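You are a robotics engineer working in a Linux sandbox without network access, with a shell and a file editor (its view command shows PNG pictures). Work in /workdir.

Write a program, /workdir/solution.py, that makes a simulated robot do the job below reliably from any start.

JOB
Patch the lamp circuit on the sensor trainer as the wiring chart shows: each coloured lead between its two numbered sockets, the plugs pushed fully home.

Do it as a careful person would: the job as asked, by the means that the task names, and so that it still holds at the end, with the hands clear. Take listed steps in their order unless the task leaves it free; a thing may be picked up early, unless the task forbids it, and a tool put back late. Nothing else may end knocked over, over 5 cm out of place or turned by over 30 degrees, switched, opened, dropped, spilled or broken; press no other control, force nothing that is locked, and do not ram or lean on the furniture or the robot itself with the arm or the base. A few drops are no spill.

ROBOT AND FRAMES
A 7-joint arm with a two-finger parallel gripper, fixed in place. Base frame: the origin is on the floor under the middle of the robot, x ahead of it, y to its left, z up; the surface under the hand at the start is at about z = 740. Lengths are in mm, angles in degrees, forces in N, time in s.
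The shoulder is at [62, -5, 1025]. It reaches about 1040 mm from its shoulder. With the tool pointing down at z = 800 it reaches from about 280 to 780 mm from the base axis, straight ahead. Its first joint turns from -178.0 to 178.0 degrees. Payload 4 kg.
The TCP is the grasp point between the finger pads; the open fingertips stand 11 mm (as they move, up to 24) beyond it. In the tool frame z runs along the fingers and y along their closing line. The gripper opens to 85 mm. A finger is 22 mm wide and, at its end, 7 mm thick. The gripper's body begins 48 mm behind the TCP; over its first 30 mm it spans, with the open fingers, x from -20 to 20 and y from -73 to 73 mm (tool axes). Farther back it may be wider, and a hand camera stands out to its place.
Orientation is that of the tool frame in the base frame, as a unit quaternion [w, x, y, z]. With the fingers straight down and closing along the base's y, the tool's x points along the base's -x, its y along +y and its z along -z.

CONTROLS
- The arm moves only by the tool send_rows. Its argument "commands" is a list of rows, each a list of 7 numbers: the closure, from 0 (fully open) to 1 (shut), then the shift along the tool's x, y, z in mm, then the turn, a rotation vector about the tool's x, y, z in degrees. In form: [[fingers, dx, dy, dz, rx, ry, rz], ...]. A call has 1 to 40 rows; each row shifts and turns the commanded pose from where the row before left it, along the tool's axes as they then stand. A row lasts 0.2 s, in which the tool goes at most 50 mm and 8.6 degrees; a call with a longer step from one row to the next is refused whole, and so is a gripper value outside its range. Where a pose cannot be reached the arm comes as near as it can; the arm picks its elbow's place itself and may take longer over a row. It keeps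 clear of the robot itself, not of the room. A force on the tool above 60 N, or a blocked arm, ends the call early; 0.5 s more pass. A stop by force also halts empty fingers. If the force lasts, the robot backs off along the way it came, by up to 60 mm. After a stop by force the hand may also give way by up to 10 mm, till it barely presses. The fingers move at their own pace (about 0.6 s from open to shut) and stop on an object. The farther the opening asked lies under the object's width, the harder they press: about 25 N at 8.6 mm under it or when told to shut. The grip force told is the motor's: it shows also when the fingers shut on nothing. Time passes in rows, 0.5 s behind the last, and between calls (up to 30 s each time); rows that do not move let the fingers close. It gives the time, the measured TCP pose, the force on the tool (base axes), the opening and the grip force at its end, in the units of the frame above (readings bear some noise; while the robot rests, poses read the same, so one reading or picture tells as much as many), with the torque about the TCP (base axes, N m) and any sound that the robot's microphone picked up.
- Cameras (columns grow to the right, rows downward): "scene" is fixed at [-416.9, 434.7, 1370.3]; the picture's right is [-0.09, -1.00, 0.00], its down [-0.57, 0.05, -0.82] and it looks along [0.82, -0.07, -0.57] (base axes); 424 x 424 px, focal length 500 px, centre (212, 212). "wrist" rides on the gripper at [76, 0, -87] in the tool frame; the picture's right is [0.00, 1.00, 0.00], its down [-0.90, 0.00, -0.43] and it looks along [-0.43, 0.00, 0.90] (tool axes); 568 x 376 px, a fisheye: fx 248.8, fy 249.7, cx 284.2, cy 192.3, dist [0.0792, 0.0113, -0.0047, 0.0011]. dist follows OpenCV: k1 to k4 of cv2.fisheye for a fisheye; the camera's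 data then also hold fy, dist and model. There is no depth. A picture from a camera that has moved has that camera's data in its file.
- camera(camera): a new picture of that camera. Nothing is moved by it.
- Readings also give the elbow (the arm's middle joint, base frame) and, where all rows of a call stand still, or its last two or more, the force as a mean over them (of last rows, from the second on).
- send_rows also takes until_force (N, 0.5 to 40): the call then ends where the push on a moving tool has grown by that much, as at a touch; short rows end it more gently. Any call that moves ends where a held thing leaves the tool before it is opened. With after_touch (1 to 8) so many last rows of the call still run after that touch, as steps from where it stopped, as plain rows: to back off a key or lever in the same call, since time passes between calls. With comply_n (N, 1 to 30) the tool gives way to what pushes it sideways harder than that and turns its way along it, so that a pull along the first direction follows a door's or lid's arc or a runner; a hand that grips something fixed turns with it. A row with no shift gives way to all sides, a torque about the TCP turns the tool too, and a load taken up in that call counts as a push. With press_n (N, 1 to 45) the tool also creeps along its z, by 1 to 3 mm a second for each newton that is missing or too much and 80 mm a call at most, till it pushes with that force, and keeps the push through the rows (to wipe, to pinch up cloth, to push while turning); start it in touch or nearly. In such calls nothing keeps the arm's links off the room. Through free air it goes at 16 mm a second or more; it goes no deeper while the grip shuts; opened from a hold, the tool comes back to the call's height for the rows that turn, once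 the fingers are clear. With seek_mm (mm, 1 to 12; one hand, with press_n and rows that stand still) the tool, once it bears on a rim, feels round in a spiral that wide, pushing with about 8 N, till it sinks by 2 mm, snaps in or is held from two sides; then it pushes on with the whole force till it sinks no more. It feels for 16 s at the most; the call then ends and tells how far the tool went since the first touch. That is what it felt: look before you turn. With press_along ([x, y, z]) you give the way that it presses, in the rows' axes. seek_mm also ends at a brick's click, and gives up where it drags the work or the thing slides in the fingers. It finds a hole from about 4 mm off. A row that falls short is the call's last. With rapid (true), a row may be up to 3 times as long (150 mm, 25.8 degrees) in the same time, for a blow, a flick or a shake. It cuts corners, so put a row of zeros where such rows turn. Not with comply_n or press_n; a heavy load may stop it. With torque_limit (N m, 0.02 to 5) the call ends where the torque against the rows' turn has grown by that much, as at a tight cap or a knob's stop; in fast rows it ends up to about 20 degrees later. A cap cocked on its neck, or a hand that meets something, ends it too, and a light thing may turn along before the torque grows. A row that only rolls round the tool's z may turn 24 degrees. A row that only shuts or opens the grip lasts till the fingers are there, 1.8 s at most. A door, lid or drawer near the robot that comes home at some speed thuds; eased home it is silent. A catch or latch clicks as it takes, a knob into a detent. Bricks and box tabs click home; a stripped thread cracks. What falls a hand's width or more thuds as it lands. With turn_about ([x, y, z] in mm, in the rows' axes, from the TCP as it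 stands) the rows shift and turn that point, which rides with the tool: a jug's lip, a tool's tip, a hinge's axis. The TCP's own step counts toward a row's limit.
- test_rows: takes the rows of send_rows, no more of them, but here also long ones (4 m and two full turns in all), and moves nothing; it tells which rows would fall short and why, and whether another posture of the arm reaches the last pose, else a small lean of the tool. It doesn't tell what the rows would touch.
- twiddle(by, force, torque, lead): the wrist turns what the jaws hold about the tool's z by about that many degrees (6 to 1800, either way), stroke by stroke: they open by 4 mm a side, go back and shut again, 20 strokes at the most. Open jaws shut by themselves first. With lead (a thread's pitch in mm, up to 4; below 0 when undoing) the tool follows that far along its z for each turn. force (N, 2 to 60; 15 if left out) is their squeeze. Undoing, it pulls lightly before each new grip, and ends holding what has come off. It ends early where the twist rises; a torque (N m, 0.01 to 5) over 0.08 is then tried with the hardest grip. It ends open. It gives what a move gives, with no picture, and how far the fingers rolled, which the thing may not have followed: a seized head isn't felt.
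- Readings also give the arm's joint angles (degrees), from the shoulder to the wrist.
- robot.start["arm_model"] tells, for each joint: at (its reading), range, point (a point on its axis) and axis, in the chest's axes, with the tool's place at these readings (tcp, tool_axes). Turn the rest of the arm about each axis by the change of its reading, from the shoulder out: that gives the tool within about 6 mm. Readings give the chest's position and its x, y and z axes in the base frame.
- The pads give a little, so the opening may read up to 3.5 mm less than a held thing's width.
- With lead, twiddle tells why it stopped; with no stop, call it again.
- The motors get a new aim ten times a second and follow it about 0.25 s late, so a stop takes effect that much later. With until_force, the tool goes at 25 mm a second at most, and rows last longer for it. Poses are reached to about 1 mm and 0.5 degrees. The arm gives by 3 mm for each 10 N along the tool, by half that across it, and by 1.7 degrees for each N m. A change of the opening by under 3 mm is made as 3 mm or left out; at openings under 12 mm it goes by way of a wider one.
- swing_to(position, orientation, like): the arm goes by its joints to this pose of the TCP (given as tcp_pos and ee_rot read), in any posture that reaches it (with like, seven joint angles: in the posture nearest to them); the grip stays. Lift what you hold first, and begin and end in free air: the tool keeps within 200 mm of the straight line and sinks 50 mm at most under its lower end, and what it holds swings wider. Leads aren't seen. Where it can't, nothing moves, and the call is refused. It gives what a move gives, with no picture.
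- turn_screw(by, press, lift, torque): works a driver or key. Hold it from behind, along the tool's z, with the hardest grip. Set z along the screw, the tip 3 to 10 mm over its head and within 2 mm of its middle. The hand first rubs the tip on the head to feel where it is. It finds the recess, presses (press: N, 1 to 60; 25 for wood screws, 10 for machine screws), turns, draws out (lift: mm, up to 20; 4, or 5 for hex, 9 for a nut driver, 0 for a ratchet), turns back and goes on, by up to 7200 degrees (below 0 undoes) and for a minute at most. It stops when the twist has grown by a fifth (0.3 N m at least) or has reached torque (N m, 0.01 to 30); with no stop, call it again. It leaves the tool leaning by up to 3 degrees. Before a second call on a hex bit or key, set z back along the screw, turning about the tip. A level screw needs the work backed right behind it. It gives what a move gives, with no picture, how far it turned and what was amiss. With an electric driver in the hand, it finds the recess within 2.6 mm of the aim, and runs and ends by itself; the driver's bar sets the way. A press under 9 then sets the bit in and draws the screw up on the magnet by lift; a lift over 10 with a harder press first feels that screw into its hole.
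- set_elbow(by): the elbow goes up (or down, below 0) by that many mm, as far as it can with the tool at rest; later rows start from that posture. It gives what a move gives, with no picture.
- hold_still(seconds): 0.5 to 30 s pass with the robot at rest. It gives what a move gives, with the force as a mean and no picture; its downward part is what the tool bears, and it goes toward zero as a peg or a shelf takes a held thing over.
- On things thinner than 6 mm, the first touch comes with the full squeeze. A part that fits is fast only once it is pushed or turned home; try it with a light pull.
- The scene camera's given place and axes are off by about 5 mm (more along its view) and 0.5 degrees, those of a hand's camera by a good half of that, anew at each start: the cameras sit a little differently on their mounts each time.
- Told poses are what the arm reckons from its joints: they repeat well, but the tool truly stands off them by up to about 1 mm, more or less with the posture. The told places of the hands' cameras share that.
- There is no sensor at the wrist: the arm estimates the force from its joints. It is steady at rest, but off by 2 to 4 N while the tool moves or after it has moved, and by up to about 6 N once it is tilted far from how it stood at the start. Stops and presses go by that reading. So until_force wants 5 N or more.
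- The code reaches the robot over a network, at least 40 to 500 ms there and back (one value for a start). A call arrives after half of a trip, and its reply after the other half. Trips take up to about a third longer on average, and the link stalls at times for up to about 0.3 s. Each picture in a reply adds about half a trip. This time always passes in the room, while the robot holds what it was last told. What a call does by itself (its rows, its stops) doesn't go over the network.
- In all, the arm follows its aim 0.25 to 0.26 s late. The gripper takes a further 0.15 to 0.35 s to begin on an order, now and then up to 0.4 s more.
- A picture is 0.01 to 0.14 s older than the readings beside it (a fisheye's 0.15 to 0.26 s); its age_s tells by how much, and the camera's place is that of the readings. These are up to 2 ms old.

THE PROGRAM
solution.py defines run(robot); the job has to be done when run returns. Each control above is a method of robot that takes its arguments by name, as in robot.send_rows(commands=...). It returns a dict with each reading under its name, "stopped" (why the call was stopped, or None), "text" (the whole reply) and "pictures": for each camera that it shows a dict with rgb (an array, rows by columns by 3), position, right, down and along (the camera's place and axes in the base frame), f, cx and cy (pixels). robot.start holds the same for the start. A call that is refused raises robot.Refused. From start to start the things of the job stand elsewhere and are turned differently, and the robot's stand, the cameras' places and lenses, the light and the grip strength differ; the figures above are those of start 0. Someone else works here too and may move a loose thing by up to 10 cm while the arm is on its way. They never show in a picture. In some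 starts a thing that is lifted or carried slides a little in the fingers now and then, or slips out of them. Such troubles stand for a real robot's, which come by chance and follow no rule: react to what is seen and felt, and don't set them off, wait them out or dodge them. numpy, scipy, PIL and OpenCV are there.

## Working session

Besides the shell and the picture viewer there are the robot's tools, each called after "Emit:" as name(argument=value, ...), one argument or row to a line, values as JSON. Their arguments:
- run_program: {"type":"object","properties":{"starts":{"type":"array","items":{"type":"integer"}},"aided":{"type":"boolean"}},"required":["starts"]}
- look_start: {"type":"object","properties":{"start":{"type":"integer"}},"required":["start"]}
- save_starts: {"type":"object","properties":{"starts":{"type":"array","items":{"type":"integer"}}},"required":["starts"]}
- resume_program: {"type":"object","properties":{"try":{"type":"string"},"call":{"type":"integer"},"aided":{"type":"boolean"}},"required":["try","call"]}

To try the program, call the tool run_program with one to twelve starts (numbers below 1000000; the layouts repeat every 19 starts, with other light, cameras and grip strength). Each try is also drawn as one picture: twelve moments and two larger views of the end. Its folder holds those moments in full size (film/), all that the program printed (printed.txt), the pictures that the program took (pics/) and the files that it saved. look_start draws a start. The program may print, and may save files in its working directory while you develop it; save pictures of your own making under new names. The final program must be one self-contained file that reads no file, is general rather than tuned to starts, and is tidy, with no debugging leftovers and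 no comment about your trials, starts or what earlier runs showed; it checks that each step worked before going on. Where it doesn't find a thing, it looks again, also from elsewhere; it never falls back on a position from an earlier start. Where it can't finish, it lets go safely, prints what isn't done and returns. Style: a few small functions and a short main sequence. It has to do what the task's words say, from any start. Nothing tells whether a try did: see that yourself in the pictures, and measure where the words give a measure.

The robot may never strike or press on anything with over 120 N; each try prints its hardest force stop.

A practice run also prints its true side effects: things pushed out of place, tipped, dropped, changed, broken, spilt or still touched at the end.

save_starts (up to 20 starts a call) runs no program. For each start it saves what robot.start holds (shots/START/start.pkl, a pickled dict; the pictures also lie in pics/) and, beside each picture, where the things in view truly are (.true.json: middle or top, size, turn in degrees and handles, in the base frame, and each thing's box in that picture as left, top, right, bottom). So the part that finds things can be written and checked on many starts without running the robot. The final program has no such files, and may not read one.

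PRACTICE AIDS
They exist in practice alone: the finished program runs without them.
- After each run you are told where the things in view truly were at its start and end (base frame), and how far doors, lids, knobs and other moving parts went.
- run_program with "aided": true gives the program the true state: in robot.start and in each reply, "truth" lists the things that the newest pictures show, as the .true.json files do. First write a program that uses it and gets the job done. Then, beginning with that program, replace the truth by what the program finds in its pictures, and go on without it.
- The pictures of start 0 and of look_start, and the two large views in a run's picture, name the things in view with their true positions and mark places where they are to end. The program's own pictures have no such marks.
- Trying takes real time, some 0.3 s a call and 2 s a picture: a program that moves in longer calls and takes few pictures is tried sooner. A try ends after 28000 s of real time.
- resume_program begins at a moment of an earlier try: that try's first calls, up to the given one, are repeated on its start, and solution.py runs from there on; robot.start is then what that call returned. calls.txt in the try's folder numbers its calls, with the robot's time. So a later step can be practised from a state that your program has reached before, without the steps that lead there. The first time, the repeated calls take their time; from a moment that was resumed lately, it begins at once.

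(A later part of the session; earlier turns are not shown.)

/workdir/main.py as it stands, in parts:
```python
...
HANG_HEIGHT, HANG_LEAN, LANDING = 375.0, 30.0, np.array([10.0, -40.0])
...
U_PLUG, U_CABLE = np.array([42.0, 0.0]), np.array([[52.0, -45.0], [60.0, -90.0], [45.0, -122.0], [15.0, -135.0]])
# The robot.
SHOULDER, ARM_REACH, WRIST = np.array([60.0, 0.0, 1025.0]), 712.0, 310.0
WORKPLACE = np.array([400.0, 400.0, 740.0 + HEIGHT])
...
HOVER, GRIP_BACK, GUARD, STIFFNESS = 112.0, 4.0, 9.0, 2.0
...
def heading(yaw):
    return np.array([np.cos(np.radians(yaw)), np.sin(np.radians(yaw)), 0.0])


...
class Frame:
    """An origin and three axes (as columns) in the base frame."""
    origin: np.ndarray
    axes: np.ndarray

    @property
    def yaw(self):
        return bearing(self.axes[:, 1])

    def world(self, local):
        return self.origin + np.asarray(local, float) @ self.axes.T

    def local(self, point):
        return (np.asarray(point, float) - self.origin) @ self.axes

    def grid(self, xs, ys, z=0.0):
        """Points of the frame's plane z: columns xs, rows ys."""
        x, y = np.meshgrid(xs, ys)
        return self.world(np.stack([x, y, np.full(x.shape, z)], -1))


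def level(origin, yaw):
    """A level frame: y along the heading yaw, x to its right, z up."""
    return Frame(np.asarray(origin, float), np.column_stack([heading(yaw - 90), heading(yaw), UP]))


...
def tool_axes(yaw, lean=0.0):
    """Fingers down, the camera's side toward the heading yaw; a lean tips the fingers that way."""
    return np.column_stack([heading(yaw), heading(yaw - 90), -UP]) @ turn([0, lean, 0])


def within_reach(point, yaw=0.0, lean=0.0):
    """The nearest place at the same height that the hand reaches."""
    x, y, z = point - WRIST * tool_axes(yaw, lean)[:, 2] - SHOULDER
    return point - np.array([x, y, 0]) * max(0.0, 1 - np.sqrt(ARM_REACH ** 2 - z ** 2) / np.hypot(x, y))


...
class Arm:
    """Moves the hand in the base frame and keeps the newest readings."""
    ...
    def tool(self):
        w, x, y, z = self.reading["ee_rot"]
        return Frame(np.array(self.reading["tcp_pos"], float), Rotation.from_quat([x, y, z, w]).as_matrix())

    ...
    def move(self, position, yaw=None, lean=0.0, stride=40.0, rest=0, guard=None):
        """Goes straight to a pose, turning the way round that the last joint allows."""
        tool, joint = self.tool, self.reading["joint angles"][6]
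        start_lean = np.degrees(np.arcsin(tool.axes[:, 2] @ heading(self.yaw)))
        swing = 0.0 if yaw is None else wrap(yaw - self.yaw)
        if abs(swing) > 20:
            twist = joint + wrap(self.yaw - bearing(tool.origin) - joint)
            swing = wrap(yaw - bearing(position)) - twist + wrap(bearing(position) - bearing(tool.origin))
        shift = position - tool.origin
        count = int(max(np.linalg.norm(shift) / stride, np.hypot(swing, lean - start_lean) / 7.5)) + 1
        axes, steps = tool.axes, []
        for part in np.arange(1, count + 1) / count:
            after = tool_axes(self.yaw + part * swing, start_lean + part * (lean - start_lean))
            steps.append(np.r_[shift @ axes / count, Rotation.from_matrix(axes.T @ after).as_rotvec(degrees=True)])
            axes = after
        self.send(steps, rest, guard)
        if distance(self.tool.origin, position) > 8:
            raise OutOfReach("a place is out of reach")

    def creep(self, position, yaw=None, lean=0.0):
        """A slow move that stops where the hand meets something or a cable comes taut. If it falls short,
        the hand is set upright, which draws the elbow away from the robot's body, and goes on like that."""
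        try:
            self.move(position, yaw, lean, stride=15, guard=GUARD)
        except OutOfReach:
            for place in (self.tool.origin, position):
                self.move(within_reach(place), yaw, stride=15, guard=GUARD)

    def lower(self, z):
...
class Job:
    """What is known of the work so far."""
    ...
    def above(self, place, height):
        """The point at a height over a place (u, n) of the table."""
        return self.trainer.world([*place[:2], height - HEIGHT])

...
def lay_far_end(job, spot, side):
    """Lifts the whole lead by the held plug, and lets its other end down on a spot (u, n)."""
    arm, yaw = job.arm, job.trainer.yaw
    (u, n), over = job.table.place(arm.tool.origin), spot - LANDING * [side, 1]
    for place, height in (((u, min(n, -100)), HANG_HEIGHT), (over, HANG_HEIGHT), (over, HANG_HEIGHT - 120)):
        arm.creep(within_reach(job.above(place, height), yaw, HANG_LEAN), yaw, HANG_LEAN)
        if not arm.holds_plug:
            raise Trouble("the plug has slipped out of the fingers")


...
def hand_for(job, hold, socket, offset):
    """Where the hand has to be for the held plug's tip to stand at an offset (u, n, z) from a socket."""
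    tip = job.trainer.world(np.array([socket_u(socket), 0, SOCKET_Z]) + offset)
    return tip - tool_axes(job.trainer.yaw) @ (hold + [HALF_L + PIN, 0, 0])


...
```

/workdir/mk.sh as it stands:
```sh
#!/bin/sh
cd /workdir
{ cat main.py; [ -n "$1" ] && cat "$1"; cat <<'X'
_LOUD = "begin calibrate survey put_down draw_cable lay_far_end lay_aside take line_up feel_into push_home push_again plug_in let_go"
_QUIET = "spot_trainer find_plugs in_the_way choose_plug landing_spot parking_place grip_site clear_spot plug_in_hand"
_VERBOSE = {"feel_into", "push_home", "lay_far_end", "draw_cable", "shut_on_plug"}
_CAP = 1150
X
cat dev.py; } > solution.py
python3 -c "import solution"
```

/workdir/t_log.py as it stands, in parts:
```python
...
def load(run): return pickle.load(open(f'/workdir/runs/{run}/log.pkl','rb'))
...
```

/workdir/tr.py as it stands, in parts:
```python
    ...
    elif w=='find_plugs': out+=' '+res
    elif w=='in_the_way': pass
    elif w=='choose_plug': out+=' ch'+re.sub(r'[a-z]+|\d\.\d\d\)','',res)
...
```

```bash
cd /workdir; cat > t_y.py <<'X'
from main import *
import glob,re
def tilt(point,yaw,lean):
    x,y,z=point-WRIST*tool_axes(yaw,lean)[:,2]-SHOULDER
    r=np.hypot(x,y); d=np.hypot(r,z)
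    return 90-np.degrees(np.arctan2(z,r)+np.arccos(np.clip((421**2+d*d-314**2)/(2*421*d),-1,1))), r
for f in sorted(glob.glob('runs/009_*/trace.txt')+glob.glob('runs/012_*/trace.txt')):
    out=[]; fl=0
    for l in open(f):
        s=l[7:].strip()
        x=[float(v) for v in re.findall(r'-?\d+\.\d*',s)]
        if s.startswith('trainer'): tr=level(x[:3],x[3])
        elif s.startswith('lay_far_end'): fl=1; out.append([])
        elif s.startswith('.') and fl: out[-1].append((tilt(tr.world(x[:3]),tr.yaw,30)[0],tilt(tr.world(x[:3]),tr.yaw,0)[0]))
        else: fl=0
    print(f[5:17],' | '.join(' '.join('%.0f/%.0f'%t for t in o[:3]) for o in out if o and min(t[0] for t in o)<20))
X
python3 t_y.py
```

```text
009_start76/ 13/27 0/15 7/19 | -5/15 5/24 12/27 | -7/10 0/20 7/22 | -14/7 -3/17 4/20 | 6/18 -3/17 4/20
009_start78/ 5/25 -1/20 6/23 | -3/16 10/33 16/33 | 15/36 20/45 25/42
009_start79/ 6/27 21/52 25/46 | 32/59 18/46 23/42
009_start80/ 27/57 12/31 18/32 | 14/36 18/43 23/41 | 3/24 13/36 18/36 | 9/31 10/33 16/34 | 15/32 12/36 18/36
009_start83/ -3/17 34/58 37/54 | 21/39 2/22 9/25 | 3/22 7/26 13/28 | 2/21 16/34 21/35
009_start85/ 1/17 18/36 23/36 | 7/24 2/23 9/25 | 15/31 3/22 9/24
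009_start86/ 10/32 43/61 44/69 | 15/39 17/43 22/41 | 19/45 26/58 30/50
009_start87/ 8/27 27/57 30/48 | 16/35 15/35 | 14/34 6/27 12/29 | 16/35 8/29 14/31
009_start88/ 24/45 13/32 18/33 | 15/37 21/48 25/44 | 13/36 25/58 29/50 | 15/33 14/38 20/38
009_start90/ 19/47 25/58 29/51 | 18/46 29/58 32/52 | 20/48 22/57 26/47 | 17/44 17/41 22/40 | 14/38 21/57 25/46
009_start91/ 15/35 18/40 22/39 | 22/41 11/28 16/30 | 8/28 13/34 18/35 | 14/29 7/29 13/30
009_start94/ 18/39 8/27 14/29 | 11/27 14/38 20/38 | 23/49 3/23 10/25 | -2/17 14/37 19/36
012_start101 -4/16 27/49 31/44 | 8/26 -6/14 1/18 | 15/31 2/23 9/26 | -1/18 4/25 11/27 | -7/11 10/30 16/31
012_start103 21/47 13/33 18/34 | 10/31 24/57 28/48 | 17/42 18/45 23/42
012_start105 10/32 43/61 44/69 | 29/58 16/42 21/40 | 15/39 19/47 24/43 | 19/45 26/58 30/50
012_start106 8/28 28/58 31/49 | 16/35 -0/19 7/22 | 15/34 6/27 12/29 | 1/18 8/29 14/31
012_start107 24/45 12/32 18/33 | 15/37 21/48 25/44 | 13/36 25/58 29/50 | 15/33 15/39 20/38
012_start108 15/38 9/30 15/31 | 8/27 15/39 20/38 | 12/34 18/44 23/41 | 18/42 24/57 28/48
012_start109 19/46 25/58 29/51 | 18/45 29/58 33/52 | 20/47 22/57 26/47 | 17/44 17/41 22/40 | 18/39 21/54 26/46 | 15/40 21/54 26/46 | 12/35 21/54 25/46
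012_start112 -1/20 -5/15 2/19 | -8/11 8/28 14/30 | 2/22 22/43 27/41
012_start113 17/38 8/27 14/29 | 11/27 13/36 18/36 | 23/49 -0/20 7/23 | -7/13 13/36 19/36
012_start95/ 13/27 0/15 7/19 | -5/15 5/24 11/26 | -7/10 1/20 7/22 | -3/15 0/20 7/22 | 4/20 0/20 7/22 | -5/13 0/20 7/22 | -13/7 -3/17 4/20 | 6/18 -3/17 4/20
012_start98/ 18/43 22/54 26/45 | 19/45 20/49 25/44 | 9/32 18/45 23/42 | 32/59 18/45 23/42
012_start99/ 28/58 12/31 18/32 | 15/37 19/45 24/42 | 3/24 13/36 19/36 | 9/31 10/33 16/34 | 15/32 12/35 18/35
```

```bash
cd /workdir; python3 - <<'X'
s=open('main.py').read()
def rep(a,b):
    global s
    assert s.count(a)==1,(s.count(a),a)
    s=s.replace(a,b)
rep('''        """A slow move that stops where the hand meets something or a cable comes taut. If it falls short,
        the hand is set upright, which draws the elbow away from the robot's body, and goes on like that."""
        try:
            self.move(position, yaw, lean, stride=15, guard=GUARD)
        except OutOfReach:
            for place in (self.tool.origin, position):
                self.move(within_reach(place), yaw, stride=15, guard=GUARD)
''','''        """A slow move that stops where the hand meets something or a cable comes taut. Where a leaning hand
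        falls short, it first goes ahead and upright, which takes the elbow away from the robot's body."""
        try:
            self.move(position, yaw, lean, stride=15, guard=GUARD)
        except OutOfReach:
            if self.lean < 3:
                raise
            self.move(within_reach(self.tool.origin + [70, 0, 0], self.yaw, self.lean), None, self.lean, 15, guard=GUARD)
            for place in (self.tool.origin, position):
                self.move(within_reach(place), yaw, stride=15, guard=GUARD)
''')
rep('''    @property
    def opening(self):
''','''    @property
    def lean(self):
        return np.degrees(np.arcsin(self.tool.axes[:, 2] @ heading(self.yaw)))

    @property
    def opening(self):
''')
rep('''        start_lean = np.degrees(np.arcsin(tool.axes[:, 2] @ heading(self.yaw)))
''','')
s=s.replace('start_lean','self.lean')
open('main.py','w').write(s)
X
{ cat main.py; cat <<'X'

def run(robot):
    r = robot.start
    arm = Arm.__new__(Arm); arm.robot, arm.reading, arm.gap, arm.heard_snap = robot, r, 0, False
    tr = level([349.7, 436.4, 803.7], 42.73)
    job = Job(arm, tr, {}, tr)
    send = Arm.send
    def tsend(self, steps, rest=0, guard=None):
        try: send(self, steps, rest, guard)
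        finally:
            t = self.reading["text"]
            print("SENT", tr.local(arm.tool.origin).round(), self.reading["joint angles"], t[t.find("elbow"):][:90].replace("\n", " | "))
    Arm.send = tsend
    aim = hand_for(job, np.array([2.9, 0, 20.3]), 2, [0, -25, 50])
    try:
        arm.creep(aim, tr.yaw); print("got there")
    except Trouble as t: print("trouble", t)
X
} > solution.py; python3 -c "import solution"; python3 - <<'X'
import pickle,glob
for f in sorted(glob.glob('/workdir/shots/*/start.pkl'),key=lambda f:int(f.split('/')[-2])): print(f.split('/')[-2],[round(x) for x in pickle.load(open(f,'rb'))['joint angles']],end='; ')
X
```

```text
0 [25, 24, -14, 76, 6, 81, 141]; 1 [76, 6, -1, 89, 0, 84, 103]; 2 [17, 28, -24, 75, 11, 79, 139]; 3 [6, 21, -32, 81, 11, 81, 142]; 4 [94, 21, -1, 80, 0, 78, 85]; 5 [77, 19, -2, 85, 1, 76, 101]; 6 [90, 24, 4, 78, -2, 78, 94]; 7 [81, 17, -2, 88, 0, 75, 98]; 8 [16, 34, -25, 69, 14, 79, 141]; 9 [-30, 26, -62, 90, 24, 79, 146]; 10 [-32, 24, -69, 82, 23, 89, 144]; 11 [53, 14, 0, 92, 0, 74, 127]; 12 [-23, 18, -56, 89, 15, 81, 146]; 13 [28, 27, -12, 74, 5, 80, 141]; 14 [98, 10, -2, 92, 0, 78, 81]; 15 [74, 24, 0, 83, 0, 73, 106]; 16 [-33, 23, -66, 82, 21, 89, 148]; 17 [49, 14, 2, 80, 0, 86, 133]; 18 [84, 15, 2, 79, 0, 86, 98]; 
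```

Emit:
resume_program(
  try="012_start95",
  call=83,
)

```text
start 95: the program ran to its end; ended at 229 s after 4 calls; force stops 0; side effects: tr black plug is still touched; picture: runs/016_start95/film.png
truly, at the start (base frame, mm): red patch lead middle [274.0, 185.0, 744.0]; red plug middle [314.0, 272.0, 745.0], turned -40.0 degrees; red plug middle [350.0, 234.0, 745.0], turned -39.0 degrees; purple patch lead middle [89.0, 414.0, 743.0]; purple plug middle [100.0, 508.0, 745.0], turned -24.0 degrees; purple plug middle [154.0, 483.0, 745.0], turned -25.0 degrees; green patch lead middle [332.0, 136.0, 743.0]; green plug middle [397.0, 203.0, 745.0], turned -62.0 degrees; green plug middle [425.0, 150.0, 745.0], turned -62.0 degrees; black patch lead middle [144.0, 288.0, 742.0]; black plug middle [204.0, 360.0, 745.0], turned -58.0 degrees; black plug middle [235.0, 309.0, 746.0], turned -58.0 degrees; blue patch lead middle [263.0, 307.0, 743.0]; blue plug middle [309.0, 373.0, 745.0], turned -34.0 degrees; blue plug middle [359.0, 340.0, 745.0], turned -34.0 degrees; sensor trainer middle [378.0, 461.0, 779.0], turned -47.0 degrees
truly, at the end (base frame, mm): red patch lead middle [274.0, 185.0, 744.0]; red plug middle [314.0, 272.0, 745.0], turned -40.0 degrees; red plug middle [350.0, 234.0, 746.0], turned -39.0 degrees; purple patch lead middle [27.0, 364.0, 738.0]; purple plug middle [75.0, 447.0, 746.0], turned -48.0 degrees; purple plug middle [124.0, 386.0, 745.0], turned -63.0 degrees; green patch lead middle [332.0, 136.0, 743.0]; green plug middle [397.0, 203.0, 745.0], turned -62.0 degrees; green plug middle [425.0, 150.0, 745.0], turned -62.0 degrees; black patch lead middle [222.0, 419.0, 763.0]; black plug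 middle [222.0, 495.0, 822.0], turned 27.0 degrees; black plug middle [207.0, 297.0, 745.0], turned -17.0 degrees; blue patch lead middle [175.0, 485.0, 757.0]; blue plug middle [227.0, 549.0, 772.0], turned -47.0 degrees; blue plug middle [277.0, 494.0, 772.0], turned -47.0 degrees; sensor trainer middle [378.0, 461.0, 779.0], turned -47.0 degrees
SENT [-28. -72. 176.] [-109.4, -10.7, -173.9, 114.6, 16.7, 31.0, -34.4] elbow: [69.1, 81.0, 1437.8] | out of reach, approached as far as the arm can: row 2 (row 2: 
SENT [ 20. -21. 176.] [-112.5, -14.9, -164.9, 109.4, 2.2, 30.1, -12.5] elbow: [85.0, 108.0, 1431.0] | joints allow a turn about the tool's z of: [100.0, -190.0] | ch
SENT [ 20. -21. 176.] [-112.1, -30.6, -153.4, 80.3, -14.3, 72.4, 2.5] elbow: [125.0, 207.1, 1385.9] | joints allow a turn about the tool's z of: [210.0, -180.0] | c
SENT [-129.  -59.   39.] [-92.4, -43.1, -149.0, 87.6, -25.0, 56.4, -6.7] elbow: [55.2, 291.2, 1330.0] | joints allow a turn about the tool's z of: [190.0, -200.0] | ch
got there
```

```bash
cd /workdir; python3 - <<'X'
s=open('main.py').read()
def rep(a,b):
    global s
    assert s.count(a)==1,(s.count(a),a)
    s=s.replace(a,b)
rep('''def within_reach(point, yaw=0.0, lean=0.0):
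    """The nearest place at the same height that the hand reaches."""
    x, y, z = point - WRIST * tool_axes(yaw, lean)[:, 2] - SHOULDER
    return point - np.array([x, y, 0]) * max(0.0, 1 - np.sqrt(ARM_REACH ** 2 - z ** 2) / np.hypot(x, y))
''','''def wrist(point, yaw, lean):
    """Where the wrist stands from the shoulder, for a pose of the hand."""
    return point - WRIST * tool_axes(yaw, lean)[:, 2] - SHOULDER


def within_reach(point, yaw=0.0, lean=0.0):
    """The nearest place at the same height that the hand reaches."""
    x, y, z = wrist(point, yaw, lean)
    return point - np.array([x, y, 0]) * max(0.0, 1 - np.sqrt(ARM_REACH ** 2 - z ** 2) / np.hypot(x, y))


def hang_lean(point, yaw):
    """The lean for a hand that carries a hanging lead: less where it would bring the elbow over the shoulder."""
    return next((lean for lean in np.arange(HANG_LEAN, 0, -5) if np.hypot(*wrist(point, yaw, lean)[:2]) > ARM_NEAR), 0.0)
''')
rep("SHOULDER, ARM_REACH, WRIST = np.array([60.0, 0.0, 1025.0]), 712.0, 310.0","SHOULDER, ARM_NEAR, ARM_REACH, WRIST = np.array([60.0, 0.0, 1025.0]), 385.0, 712.0, 310.0")
rep("# The robot.\n","# The robot: its shoulder, the wrist's least and greatest distance from it, and the wrist's from the TCP.\n")
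rep('''        arm.creep(within_reach(job.above(place, height), yaw, HANG_LEAN), yaw, HANG_LEAN)
''','''        point = job.above(place, height)
        lean = hang_lean(point, yaw)
        arm.creep(within_reach(point, yaw, lean), yaw, lean)
''')
open('main.py','w').write(s)
X
sed -i 's/_QUIET = "spot_trainer/_QUIET = "hang_lean spot_trainer/' mk.sh; sed -i "s/elif w=='in_the_way': pass/elif w=='in_the_way': pass\n    elif w=='hang_lean': out+=' ^'+res[:-3]/" tr.py; ./mk.sh; awk 'length>122' main.py
```

```text
    costs = {way: site_cost(job, table, clutter, site) + (3 + way / 60 + 8 * len(job.grips) if way > 20 else abs(way - GRIP_BACK) / 10)
```

Emit:
run_program(
  starts=[114,115,117,118,120,121,123,124,126,128,131,132],
)

```text
start 114: the program ran to its end; ended at 655 s after 291 calls; force stops 0; side effects: none; picture: runs/017_start114/film.png
truly, at the start (base frame, mm): red patch lead middle [274.0, 185.0, 744.0]; red plug middle [314.0, 272.0, 745.0], turned -40.0 degrees; red plug middle [350.0, 234.0, 745.0], turned -39.0 degrees; purple patch lead middle [89.0, 414.0, 743.0]; purple plug middle [100.0, 508.0, 745.0], turned -24.0 degrees; purple plug middle [154.0, 483.0, 745.0], turned -25.0 degrees; green patch lead middle [332.0, 136.0, 743.0]; green plug middle [397.0, 203.0, 745.0], turned -62.0 degrees; green plug middle [425.0, 150.0, 745.0], turned -62.0 degrees; black patch lead middle [144.0, 288.0, 742.0]; black plug middle [204.0, 360.0, 745.0], turned -58.0 degrees; black plug middle [235.0, 309.0, 746.0], turned -58.0 degrees; blue patch lead middle [263.0, 307.0, 743.0]; blue plug middle [309.0, 373.0, 745.0], turned -34.0 degrees; blue plug middle [359.0, 340.0, 745.0], turned -34.0 degrees; sensor trainer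 middle [378.0, 462.0, 779.0], turned -47.0 degrees
truly, at the end (base frame, mm): red patch lead middle [291.0, 360.0, 757.0]; red plug middle [303.0, 468.0, 772.0], turned -47.0 degrees; red plug middle [403.0, 359.0, 772.0], turned -48.0 degrees; purple patch lead middle [350.0, 288.0, 759.0]; purple plug middle [378.0, 386.0, 772.0], turned -48.0 degrees; purple plug middle [452.0, 304.0, 772.0], turned -48.0 degrees; green patch lead middle [316.0, 331.0, 759.0]; green plug middle [328.0, 441.0, 772.0], turned -47.0 degrees; green plug middle [428.0, 332.0, 772.0], turned -48.0 degrees; black patch lead middle [243.0, 414.0, 757.0]; black plug middle [353.0, 414.0, 772.0], turned 132.0 degrees; black plug middle [253.0, 523.0, 772.0], turned 133.0 degrees; blue patch lead middle [176.0, 489.0, 756.0]; blue plug middle [228.0, 550.0, 772.0], turned -48.0 degrees; blue plug middle [278.0, 496.0, 772.0], turned -48.0 degrees; sensor trainer middle [379.0, 462.0, 779.0], turned -48.0 degrees
END t=655 plugged=10 unsnapped=[] tries={'purple': 3, 'blue': 3, 'black': 3, 'red': 2, 'green': 2}

start 115: the program ran to its end; ended at 656 s after 268 calls; force stops 0; side effects: none; picture: runs/017_start115/film.png
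truly, at the start (base frame, mm): red patch lead middle [393.0, 310.0, 743.0]; red plug middle [415.0, 401.0, 745.0], turned -32.0 degrees; red plug middle [466.0, 369.0, 745.0], turned -33.0 degrees; purple patch lead middle [151.0, 626.0, 743.0]; purple plug middle [216.0, 695.0, 745.0], turned -61.0 degrees; purple plug middle [245.0, 643.0, 745.0], turned -61.0 degrees; green patch lead middle [474.0, 288.0, 743.0]; green plug middle [516.0, 373.0, 745.0], turned -45.0 degrees; green plug middle [558.0, 330.0, 745.0], turned -45.0 degrees; black patch lead middle [230.0, 528.0, 743.0]; black plug middle [291.0, 600.0, 745.0], turned -59.0 degrees; black plug middle [322.0, 549.0, 745.0], turned -59.0 degrees; blue patch lead middle [340.0, 439.0, 743.0]; blue plug middle [388.0, 520.0, 745.0], turned -49.0 degrees; blue plug middle [427.0, 475.0, 745.0], turned -49.0 degrees
truly, at the end (base frame, mm): red patch lead middle [379.0, 483.0, 759.0]; red plug middle [391.0, 593.0, 772.0], turned -47.0 degrees; red plug middle [491.0, 484.0, 772.0], turned -48.0 degrees; purple patch lead middle [439.0, 412.0, 760.0]; purple plug middle [466.0, 512.0, 772.0], turned -47.0 degrees; purple plug middle [541.0, 430.0, 772.0], turned -48.0 degrees; green patch lead middle [404.0, 455.0, 760.0]; green plug middle [416.0, 566.0, 772.0], turned -47.0 degrees; green plug middle [516.0, 457.0, 772.0], turned -48.0 degrees; black patch lead middle [330.0, 537.0, 758.0]; black plug middle [341.0, 648.0, 772.0], turned -47.0 degrees; black plug middle [441.0, 539.0, 772.0], turned -48.0 degrees; blue patch lead middle [276.0, 589.0, 757.0]; blue plug middle [316.0, 675.0, 772.0], turned -47.0 degrees; blue plug middle [366.0, 621.0, 772.0], turned -47.0 degrees; sensor trainer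 middle [467.0, 588.0, 779.0], turned -47.0 degrees
END t=655 plugged=10 unsnapped=[] tries={'black': 3, 'blue': 2, 6: 1, 'red': 2, 'green': 2, 'purple': 2}

start 117: the program ran to its end; ended at 627 s after 255 calls; force stops 0; side effects: none; picture: runs/017_start117/film.png
truly, at the start (base frame, mm): red patch lead middle [359.0, 339.0, 743.0]; red plug middle [430.0, 391.0, 745.0], turned -75.0 degrees; red plug middle [456.0, 345.0, 745.0], turned -73.0 degrees; purple patch lead middle [182.0, 571.0, 743.0]; purple plug middle [242.0, 645.0, 745.0], turned -57.0 degrees; purple plug middle [274.0, 594.0, 745.0], turned -57.0 degrees; green patch lead middle [469.0, 231.0, 743.0]; green plug middle [521.0, 310.0, 745.0], turned -52.0 degrees; green plug middle [558.0, 263.0, 745.0], turned -52.0 degrees; black patch lead middle [277.0, 484.0, 743.0]; black plug middle [312.0, 572.0, 745.0], turned -40.0 degrees; black plug middle [358.0, 533.0, 745.0], turned -40.0 degrees; blue patch lead middle [339.0, 426.0, 743.0]; blue plug middle [389.0, 506.0, 745.0], turned -50.0 degrees; blue plug middle [426.0, 461.0, 745.0], turned -50.0 degrees; sensor trainer middle [507.0, 558.0, 779.0], turned -48.0 degrees
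truly, at the end (base frame, mm): red patch lead middle [419.0, 455.0, 759.0]; red plug middle [431.0, 564.0, 772.0], turned -47.0 degrees; red plug middle [531.0, 455.0, 772.0], turned -48.0 degrees; purple patch lead middle [479.0, 383.0, 761.0]; purple plug middle [506.0, 482.0, 772.0], turned -48.0 degrees; purple plug middle [581.0, 400.0, 772.0], turned -48.0 degrees; green patch lead middle [444.0, 426.0, 760.0]; green plug middle [456.0, 537.0, 772.0], turned -47.0 degrees; green plug middle [556.0, 428.0, 772.0], turned -48.0 degrees; black patch lead middle [370.0, 509.0, 759.0]; black plug middle [381.0, 619.0, 772.0], turned -47.0 degrees; black plug middle [481.0, 510.0, 772.0], turned -48.0 degrees; blue patch lead middle [318.0, 560.0, 757.0]; blue plug middle [357.0, 646.0, 772.0], turned -48.0 degrees; blue plug middle [406.0, 592.0, 772.0], turned -48.0 degrees; sensor trainer middle [507.0, 558.0, 779.0], turned -48.0 degrees
END t=627 plugged=10 unsnapped=[] tries={'black': 3, 'blue': 2, 'red': 2, 'green': 2, 'purple': 2}

start 118: the program ran to its end; ended at 647 s after 281 calls; force stops 0; side effects: none; picture: runs/017_start118/film.png
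truly, at the start (base frame, mm): red patch lead middle [385.0, 253.0, 743.0]; red plug middle [408.0, 348.0, 745.0], turned -34.0 degrees; red plug middle [452.0, 312.0, 746.0], turned -25.0 degrees; purple patch lead middle [189.0, 526.0, 743.0]; purple plug middle [203.0, 619.0, 745.0], turned -27.0 degrees; purple plug middle [256.0, 592.0, 745.0], turned -27.0 degrees; green patch lead middle [460.0, 225.0, 744.0]; green plug middle [507.0, 303.0, 745.0], turned -50.0 degrees; green plug middle [549.0, 262.0, 745.0], turned -48.0 degrees; black patch lead middle [240.0, 340.0, 742.0]; black plug middle [272.0, 429.0, 745.0], turned -38.0 degrees; black plug middle [320.0, 391.0, 745.0], turned -38.0 degrees; blue patch lead middle [292.0, 416.0, 749.0]; blue plug middle [326.0, 504.0, 745.0], turned -40.0 degrees; blue plug middle [372.0, 465.0, 745.0], turned -40.0 degrees; sensor trainer middle [456.0, 552.0, 779.0], turned -48.0 degrees
truly, at the end (base frame, mm): red patch lead middle [365.0, 455.0, 756.0]; red plug middle [380.0, 558.0, 772.0], turned -48.0 degrees; red plug middle [479.0, 448.0, 772.0], turned -48.0 degrees; purple patch lead middle [427.0, 376.0, 759.0]; purple plug middle [455.0, 476.0, 772.0], turned -48.0 degrees; purple plug middle [529.0, 394.0, 772.0], turned -48.0 degrees; green patch lead middle [393.0, 421.0, 758.0]; green plug middle [405.0, 530.0, 772.0], turned -48.0 degrees; green plug middle [504.0, 421.0, 772.0], turned -48.0 degrees; black patch lead middle [318.0, 503.0, 759.0]; black plug middle [330.0, 613.0, 772.0], turned -47.0 degrees; black plug middle [430.0, 503.0, 772.0], turned -48.0 degrees; blue patch lead middle [268.0, 552.0, 757.0]; blue plug middle [305.0, 640.0, 772.0], turned -48.0 degrees; blue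 plug middle [355.0, 585.0, 772.0], turned -48.0 degrees; sensor trainer middle [456.0, 552.0, 779.0], turned -48.0 degrees
END t=647 plugged=10 unsnapped=[] tries={'purple': 3, 'blue': 2, 'black': 2, 'red': 4, 'green': 2}

start 120: the program ran to its end; ended at 684 s after 293 calls; force stops 0; side effects: none; picture: runs/017_start120/film.png
truly, at the start (base frame, mm): red patch lead middle [415.0, 152.0, 743.0]; red plug middle [440.0, 244.0, 745.0], turned -34.0 degrees; red plug middle [490.0, 210.0, 745.0], turned -34.0 degrees; purple patch lead middle [169.0, 429.0, 743.0]; purple plug middle [214.0, 512.0, 745.0], turned -46.0 degrees; purple plug middle [255.0, 469.0, 745.0], turned -46.0 degrees; green patch lead middle [502.0, 130.0, 743.0]; green plug middle [547.0, 212.0, 745.0], turned -47.0 degrees; green plug middle [588.0, 168.0, 745.0], turned -48.0 degrees; black patch lead middle [224.0, 303.0, 743.0]; black plug middle [276.0, 381.0, 745.0], turned -52.0 degrees; black plug middle [313.0, 334.0, 745.0], turned -52.0 degrees; blue patch lead middle [348.0, 264.0, 743.0]; blue plug middle [399.0, 343.0, 745.0], turned -51.0 degrees; blue plug middle [437.0, 297.0, 745.0], turned -51.0 degrees; sensor trainer middle [465.0, 437.0, 779.0], turned -40.0 degrees
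truly, at the end (base frame, mm): red patch lead middle [393.0, 335.0, 756.0]; red plug middle [396.0, 445.0, 772.0], turned -42.0 degrees; red plug middle [504.0, 345.0, 772.0], turned -43.0 degrees; purple patch lead middle [458.0, 270.0, 758.0]; purple plug middle [477.0, 370.0, 772.0], turned -43.0 degrees; purple plug middle [559.0, 294.0, 772.0], turned -43.0 degrees; green patch lead middle [421.0, 309.0, 758.0]; green plug middle [423.0, 420.0, 772.0], turned -43.0 degrees; green plug middle [532.0, 320.0, 772.0], turned -43.0 degrees; black patch lead middle [339.0, 385.0, 757.0]; black plug middle [342.0, 495.0, 772.0], turned -43.0 degrees; black plug middle [450.0, 395.0, 772.0], turned -43.0 degrees; blue patch lead middle [282.0, 431.0, 757.0]; blue plug middle [314.0, 521.0, 772.0], turned -43.0 degrees; blue plug middle [369.0, 470.0, 772.0], turned -43.0 degrees; sensor trainer middle [472.0, 446.0, 779.0], turned -43.0 degrees
END t=684 plugged=10 unsnapped=[] tries={'black': 3, 'purple': 3, 'blue': 2, 2: 1, 'red': 2, 'green': 2}

start 121: the program ran to its end; ended at 613 s after 267 calls; force stops 0; side effects: none; picture: runs/017_start121/film.png
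truly, at the start (base frame, mm): red patch lead middle [454.0, 136.0, 743.0]; red plug middle [476.0, 228.0, 745.0], turned -32.0 degrees; red plug middle [527.0, 196.0, 745.0], turned -32.0 degrees; purple patch lead middle [215.0, 386.0, 743.0]; purple plug middle [269.0, 463.0, 745.0], turned -53.0 degrees; purple plug middle [305.0, 415.0, 745.0], turned -53.0 degrees; green patch lead middle [468.0, 50.0, 744.0]; green plug middle [527.0, 123.0, 746.0], turned -55.0 degrees; green plug middle [556.0, 78.0, 745.0], turned -54.0 degrees; black patch lead middle [298.0, 300.0, 743.0]; black plug middle [350.0, 378.0, 745.0], turned -52.0 degrees; black plug middle [387.0, 331.0, 745.0], turned -52.0 degrees; blue patch lead middle [379.0, 234.0, 743.0]; blue plug middle [422.0, 318.0, 745.0], turned -45.0 degrees; blue plug middle [464.0, 276.0, 745.0], turned -45.0 degrees; sensor trainer middle [528.0, 360.0, 779.0], turned -41.0 degrees
truly, at the end (base frame, mm): red patch lead middle [455.0, 248.0, 758.0]; red plug middle [454.0, 358.0, 772.0], turned -41.0 degrees; red plug middle [566.0, 262.0, 772.0], turned -41.0 degrees; purple patch lead middle [523.0, 184.0, 760.0]; purple plug middle [538.0, 286.0, 772.0], turned -41.0 degrees; purple plug middle [622.0, 213.0, 772.0], turned -41.0 degrees; green patch lead middle [483.0, 223.0, 759.0]; green plug middle [482.0, 334.0, 772.0], turned -41.0 degrees; green plug middle [594.0, 237.0, 772.0], turned -41.0 degrees; black patch lead middle [399.0, 297.0, 757.0]; black plug middle [398.0, 407.0, 772.0], turned -41.0 degrees; black plug middle [510.0, 310.0, 772.0], turned -41.0 degrees; blue patch lead middle [341.0, 340.0, 757.0]; blue plug middle [370.0, 431.0, 772.0], turned -41.0 degrees; blue plug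 middle [426.0, 383.0, 772.0], turned -41.0 degrees; sensor trainer middle [530.0, 361.0, 779.0], turned -41.0 degrees
END t=613 plugged=10 unsnapped=[] tries={'black': 3, 'blue': 2, 'red': 2, 4: 1, 'green': 2, 'purple': 2}

start 123: the program ran to its end; ended at 641 s after 266 calls; force stops 0; side effects: none; picture: runs/017_start123/film.png
truly, at the start (base frame, mm): red patch lead middle [308.0, 189.0, 743.0]; red plug middle [333.0, 280.0, 745.0], turned -34.0 degrees; red plug middle [383.0, 246.0, 745.0], turned -34.0 degrees; purple patch lead middle [97.0, 455.0, 743.0]; purple plug middle [141.0, 539.0, 745.0], turned -46.0 degrees; purple plug middle [183.0, 496.0, 745.0], turned -46.0 degrees; green patch lead middle [424.0, 136.0, 743.0]; green plug middle [431.0, 230.0, 745.0], turned -23.0 degrees; green plug middle [487.0, 206.0, 745.0], turned -23.0 degrees; black patch lead middle [126.0, 350.0, 743.0]; black plug middle [174.0, 431.0, 745.0], turned -49.0 degrees; black plug middle [213.0, 385.0, 745.0], turned -50.0 degrees; blue patch lead middle [247.0, 283.0, 743.0]; blue plug middle [284.0, 370.0, 745.0], turned -41.0 degrees; blue plug middle [330.0, 330.0, 745.0], turned -41.0 degrees
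truly, at the end (base frame, mm): red patch lead middle [367.0, 310.0, 759.0]; red plug middle [369.0, 421.0, 772.0], turned -42.0 degrees; red plug middle [478.0, 321.0, 772.0], turned -43.0 degrees; purple patch lead middle [433.0, 245.0, 760.0]; purple plug middle [451.0, 346.0, 772.0], turned -42.0 degrees; purple plug middle [533.0, 271.0, 772.0], turned -43.0 degrees; green patch lead middle [395.0, 285.0, 760.0]; green plug middle [397.0, 396.0, 772.0], turned -42.0 degrees; green plug middle [506.0, 296.0, 772.0], turned -43.0 degrees; black patch lead middle [313.0, 360.0, 758.0]; black plug middle [315.0, 471.0, 772.0], turned -42.0 degrees; black plug middle [424.0, 371.0, 772.0], turned -43.0 degrees; blue patch lead middle [256.0, 406.0, 757.0]; blue plug middle [287.0, 496.0, 772.0], turned -42.0 degrees; blue plug middle [342.0, 446.0, 772.0], turned -42.0 degrees; sensor trainer middle [445.0, 422.0, 779.0], turned -42.0 degrees
END t=640 plugged=10 unsnapped=[] tries={'black': 3, 'blue': 2, 'red': 2, 'green': 2, 'purple': 2, 10: 1}

start 124: the program ran to its end; ended at 601 s after 256 calls; force stops 0; side effects: none; picture: runs/017_start124/film.png
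truly, at the start (base frame, mm): red patch lead middle [545.0, 223.0, 743.0]; red plug middle [557.0, 308.0, 745.0], turned -16.0 degrees; red plug middle [615.0, 292.0, 745.0], turned -16.0 degrees; purple patch lead middle [304.0, 449.0, 743.0]; purple plug middle [343.0, 535.0, 745.0], turned -43.0 degrees; purple plug middle [387.0, 495.0, 745.0], turned -43.0 degrees; green patch lead middle [539.0, 139.0, 743.0]; green plug middle [608.0, 203.0, 745.0], turned -66.0 degrees; green plug middle [633.0, 148.0, 745.0], turned -66.0 degrees; black patch lead middle [350.0, 349.0, 743.0]; black plug middle [378.0, 439.0, 745.0], turned -35.0 degrees; black plug middle [427.0, 404.0, 745.0], turned -35.0 degrees; blue patch lead middle [432.0, 287.0, 743.0]; blue plug middle [468.0, 374.0, 745.0], turned -41.0 degrees; blue plug middle [514.0, 334.0, 745.0], turned -41.0 degrees; sensor trainer middle [625.0, 420.0, 779.0], turned -47.0 degrees
truly, at the end (base frame, mm): red patch lead middle [533.0, 323.0, 760.0]; red plug middle [550.0, 426.0, 772.0], turned -47.0 degrees; red plug middle [650.0, 317.0, 772.0], turned -48.0 degrees; purple patch lead middle [598.0, 244.0, 761.0]; purple plug middle [625.0, 344.0, 772.0], turned -47.0 degrees; purple plug middle [700.0, 262.0, 772.0], turned -47.0 degrees; green patch lead middle [563.0, 288.0, 761.0]; green plug middle [575.0, 398.0, 772.0], turned -47.0 degrees; green plug middle [675.0, 290.0, 772.0], turned -48.0 degrees; black patch lead middle [488.0, 370.0, 759.0]; black plug middle [500.0, 480.0, 772.0], turned -47.0 degrees; black plug middle [600.0, 371.0, 772.0], turned -48.0 degrees; blue patch lead middle [435.0, 421.0, 757.0]; blue plug middle [474.0, 507.0, 772.0], turned -47.0 degrees; blue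 plug middle [525.0, 453.0, 772.0], turned -47.0 degrees; sensor trainer middle [626.0, 420.0, 779.0], turned -47.0 degrees
END t=600 plugged=10 unsnapped=[] tries={'black': 3, 'blue': 2, 'red': 2, 'green': 2, 'purple': 2}

start 126: the program ran to its end; ended at 897 s after 355 calls; force stops 0; side effects: none; picture: runs/017_start126/film.png
truly, at the start (base frame, mm): red patch lead middle [382.0, 324.0, 744.0]; red plug middle [437.0, 394.0, 746.0], turned -60.0 degrees; red plug middle [476.0, 352.0, 745.0], turned -55.0 degrees; purple patch lead middle [138.0, 497.0, 742.0]; purple plug middle [180.0, 581.0, 745.0], turned -45.0 degrees; purple plug middle [223.0, 539.0, 746.0], turned -45.0 degrees; green patch lead middle [486.0, 260.0, 743.0]; green plug middle [531.0, 343.0, 745.0], turned -48.0 degrees; green plug middle [572.0, 298.0, 745.0], turned -48.0 degrees; black patch lead middle [241.0, 520.0, 743.0]; black plug middle [289.0, 601.0, 745.0], turned -49.0 degrees; black plug middle [328.0, 556.0, 745.0], turned -49.0 degrees; blue patch lead middle [334.0, 385.0, 745.0]; blue plug middle [376.0, 473.0, 745.0], turned -44.0 degrees; blue plug middle [414.0, 427.0, 745.0], turned -41.0 degrees
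truly, at the end (base frame, mm): red patch lead middle [423.0, 441.0, 760.0]; red plug middle [534.0, 438.0, 772.0], turned 130.0 degrees; red plug middle [438.0, 551.0, 772.0], turned 131.0 degrees; purple patch lead middle [479.0, 369.0, 760.0]; purple plug middle [510.0, 466.0, 772.0], turned -50.0 degrees; purple plug middle [582.0, 382.0, 772.0], turned -50.0 degrees; green patch lead middle [447.0, 412.0, 760.0]; green plug middle [463.0, 523.0, 772.0], turned -49.0 degrees; green plug middle [558.0, 410.0, 772.0], turned -50.0 degrees; black patch lead middle [376.0, 496.0, 762.0]; black plug middle [391.0, 607.0, 772.0], turned -49.0 degrees; black plug middle [486.0, 495.0, 772.0], turned -50.0 degrees; blue patch lead middle [331.0, 543.0, 759.0]; blue plug middle [367.0, 636.0, 772.0], turned -50.0 degrees; blue plug middle [415.0, 579.0, 772.0], turned -50.0 degrees; sensor trainer middle [514.0, 542.0, 779.0], turned -50.0 degrees
Starting this step again: a move was stopped: stopped in row 16: the arm was blocked (arm near the robot's body); the commanded pose is now the measured one
Starting this step again: a move was stopped: stopped in row 19: the arm was blocked (arm near the robot's body); the commanded pose is now the measured one
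END t=896 plugged=10 unsnapped=[] tries={'black': 3, 'blue': 4, 'red': 2, 'green': 2, 'purple': 5, 10: 1}

start 128: the program ran to its end; ended at 898 s after 326 calls; force stops 0; side effects: none; picture: runs/017_start128/film.png
truly, at the start (base frame, mm): red patch lead middle [373.0, 350.0, 742.0]; red plug middle [390.0, 443.0, 746.0], turned -29.0 degrees; red plug middle [442.0, 414.0, 745.0], turned -29.0 degrees; purple patch lead middle [186.0, 603.0, 743.0]; purple plug middle [257.0, 665.0, 745.0], turned -67.0 degrees; purple plug middle [280.0, 610.0, 745.0], turned -67.0 degrees; green patch lead middle [480.0, 338.0, 743.0]; green plug middle [518.0, 424.0, 745.0], turned -42.0 degrees; green plug middle [562.0, 384.0, 745.0], turned -42.0 degrees; black patch lead middle [303.0, 478.0, 744.0]; black plug middle [322.0, 572.0, 745.0], turned -27.0 degrees; black plug middle [366.0, 543.0, 745.0], turned -25.0 degrees; blue patch lead middle [382.0, 456.0, 743.0]; blue plug middle [426.0, 539.0, 745.0], turned -46.0 degrees; blue plug middle [467.0, 496.0, 745.0], turned -46.0 degrees
truly, at the end (base frame, mm): red patch lead middle [450.0, 473.0, 768.0]; red plug middle [549.0, 470.0, 772.0], turned -125.0 degrees; red plug middle [442.0, 572.0, 772.0], turned 136.0 degrees; purple patch lead middle [501.0, 394.0, 761.0]; purple plug middle [522.0, 495.0, 772.0], turned -44.0 degrees; purple plug middle [602.0, 418.0, 772.0], turned -44.0 degrees; green patch lead middle [463.0, 436.0, 761.0]; green plug middle [469.0, 547.0, 772.0], turned -44.0 degrees; green plug middle [575.0, 444.0, 772.0], turned -44.0 degrees; black patch lead middle [384.0, 513.0, 759.0]; black plug middle [389.0, 624.0, 772.0], turned -44.0 degrees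; black plug middle [495.0, 521.0, 772.0], turned -44.0 degrees; blue patch lead middle [329.0, 561.0, 756.0]; blue plug middle [362.0, 649.0, 772.0], turned -44.0 degrees; blue plug middle [416.0, 598.0, 772.0], turned -44.0 degrees; sensor trainer middle [518.0, 571.0, 779.0], turned -44.0 degrees
END t=897 plugged=10 unsnapped=[] tries={'black': 3, 'blue': 2, 'red': 4, 'green': 3, 'purple': 2}

start 131: the program ran to its end; ended at 581 s after 251 calls; force stops 0; side effects: none; picture: runs/017_start131/film.png
truly, at the start (base frame, mm): red patch lead middle [446.0, 168.0, 743.0]; red plug middle [515.0, 233.0, 745.0], turned -65.0 degrees; red plug middle [540.0, 179.0, 745.0], turned -65.0 degrees; purple patch lead middle [341.0, 458.0, 743.0]; purple plug middle [340.0, 552.0, 745.0], turned -18.0 degrees; purple plug middle [398.0, 534.0, 745.0], turned -18.0 degrees; green patch lead middle [527.0, 83.0, 743.0]; green plug middle [579.0, 161.0, 745.0], turned -52.0 degrees; green plug middle [616.0, 114.0, 745.0], turned -52.0 degrees; black patch lead middle [267.0, 372.0, 743.0]; black plug middle [339.0, 433.0, 746.0], turned -68.0 degrees; black plug middle [362.0, 378.0, 745.0], turned -68.0 degrees; blue patch lead middle [380.0, 247.0, 743.0]; blue plug middle [446.0, 315.0, 745.0], turned -63.0 degrees; blue plug middle [474.0, 261.0, 745.0], turned -63.0 degrees; sensor trainer middle [564.0, 354.0, 779.0], turned -39.0 degrees
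truly, at the end (base frame, mm): red patch lead middle [493.0, 239.0, 759.0]; red plug middle [488.0, 349.0, 772.0], turned -39.0 degrees; red plug middle [603.0, 256.0, 772.0], turned -39.0 degrees; purple patch lead middle [563.0, 177.0, 760.0]; purple plug middle [575.0, 279.0, 772.0], turned -39.0 degrees; purple plug middle [661.0, 210.0, 772.0], turned -39.0 degrees; green patch lead middle [522.0, 215.0, 759.0]; green plug middle [517.0, 326.0, 772.0], turned -39.0 degrees; green plug middle [632.0, 233.0, 772.0], turned -39.0 degrees; black patch lead middle [436.0, 286.0, 758.0]; black plug middle [431.0, 396.0, 772.0], turned -39.0 degrees; black plug middle [546.0, 303.0, 772.0], turned -39.0 degrees; blue patch lead middle [376.0, 327.0, 757.0]; blue plug middle [402.0, 419.0, 772.0], turned -39.0 degrees; blue plug middle [459.0, 373.0, 772.0], turned -39.0 degrees; sensor trainer middle [564.0, 355.0, 779.0], turned -39.0 degrees
END t=581 plugged=10 unsnapped=[] tries={'black': 3, 'blue': 2, 'red': 2, 'green': 2, 'purple': 2}

start 132: the program ran to its end; ended at 608 s after 266 calls; force stops 0; side effects: none; picture: runs/017_start132/film.png
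truly, at the start (base frame, mm): red patch lead middle [372.0, 270.0, 743.0]; red plug middle [408.0, 358.0, 745.0], turned -41.0 degrees; red plug middle [453.0, 318.0, 745.0], turned -41.0 degrees; purple patch lead middle [198.0, 652.0, 742.0]; purple plug middle [280.0, 698.0, 745.0], turned -79.0 degrees; purple plug middle [292.0, 640.0, 745.0], turned -79.0 degrees; green patch lead middle [499.0, 239.0, 743.0]; green plug middle [531.0, 327.0, 745.0], turned -38.0 degrees; green plug middle [578.0, 290.0, 745.0], turned -38.0 degrees; black patch lead middle [201.0, 463.0, 743.0]; black plug middle [251.0, 543.0, 745.0], turned -51.0 degrees; black plug middle [289.0, 497.0, 745.0], turned -51.0 degrees; blue patch lead middle [324.0, 411.0, 743.0]; blue plug middle [355.0, 500.0, 745.0], turned -38.0 degrees; blue plug middle [403.0, 463.0, 745.0], turned -38.0 degrees; sensor trainer middle [504.0, 491.0, 779.0], turned -47.0 degrees
truly, at the end (base frame, mm): red patch lead middle [418.0, 387.0, 758.0]; red plug middle [429.0, 497.0, 772.0], turned -47.0 degrees; red plug middle [529.0, 389.0, 772.0], turned -47.0 degrees; purple patch lead middle [478.0, 316.0, 758.0]; purple plug middle [504.0, 415.0, 772.0], turned -47.0 degrees; purple plug middle [580.0, 334.0, 772.0], turned -47.0 degrees; green patch lead middle [444.0, 359.0, 758.0]; green plug middle [454.0, 470.0, 772.0], turned -47.0 degrees; green plug middle [555.0, 361.0, 772.0], turned -47.0 degrees; black patch lead middle [368.0, 440.0, 759.0]; black plug middle [378.0, 551.0, 772.0], turned -47.0 degrees; black plug middle [479.0, 443.0, 772.0], turned -47.0 degrees; blue patch lead middle [314.0, 491.0, 757.0]; blue plug middle [353.0, 578.0, 772.0], turned -47.0 degrees; blue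 plug middle [403.0, 524.0, 772.0], turned -47.0 degrees; sensor trainer middle [504.0, 492.0, 779.0], turned -47.0 degrees
END t=608 plugged=10 unsnapped=[] tries={'black': 3, 'blue': 2, 'red': 2, 'green': 2, 'purple': 3}
```

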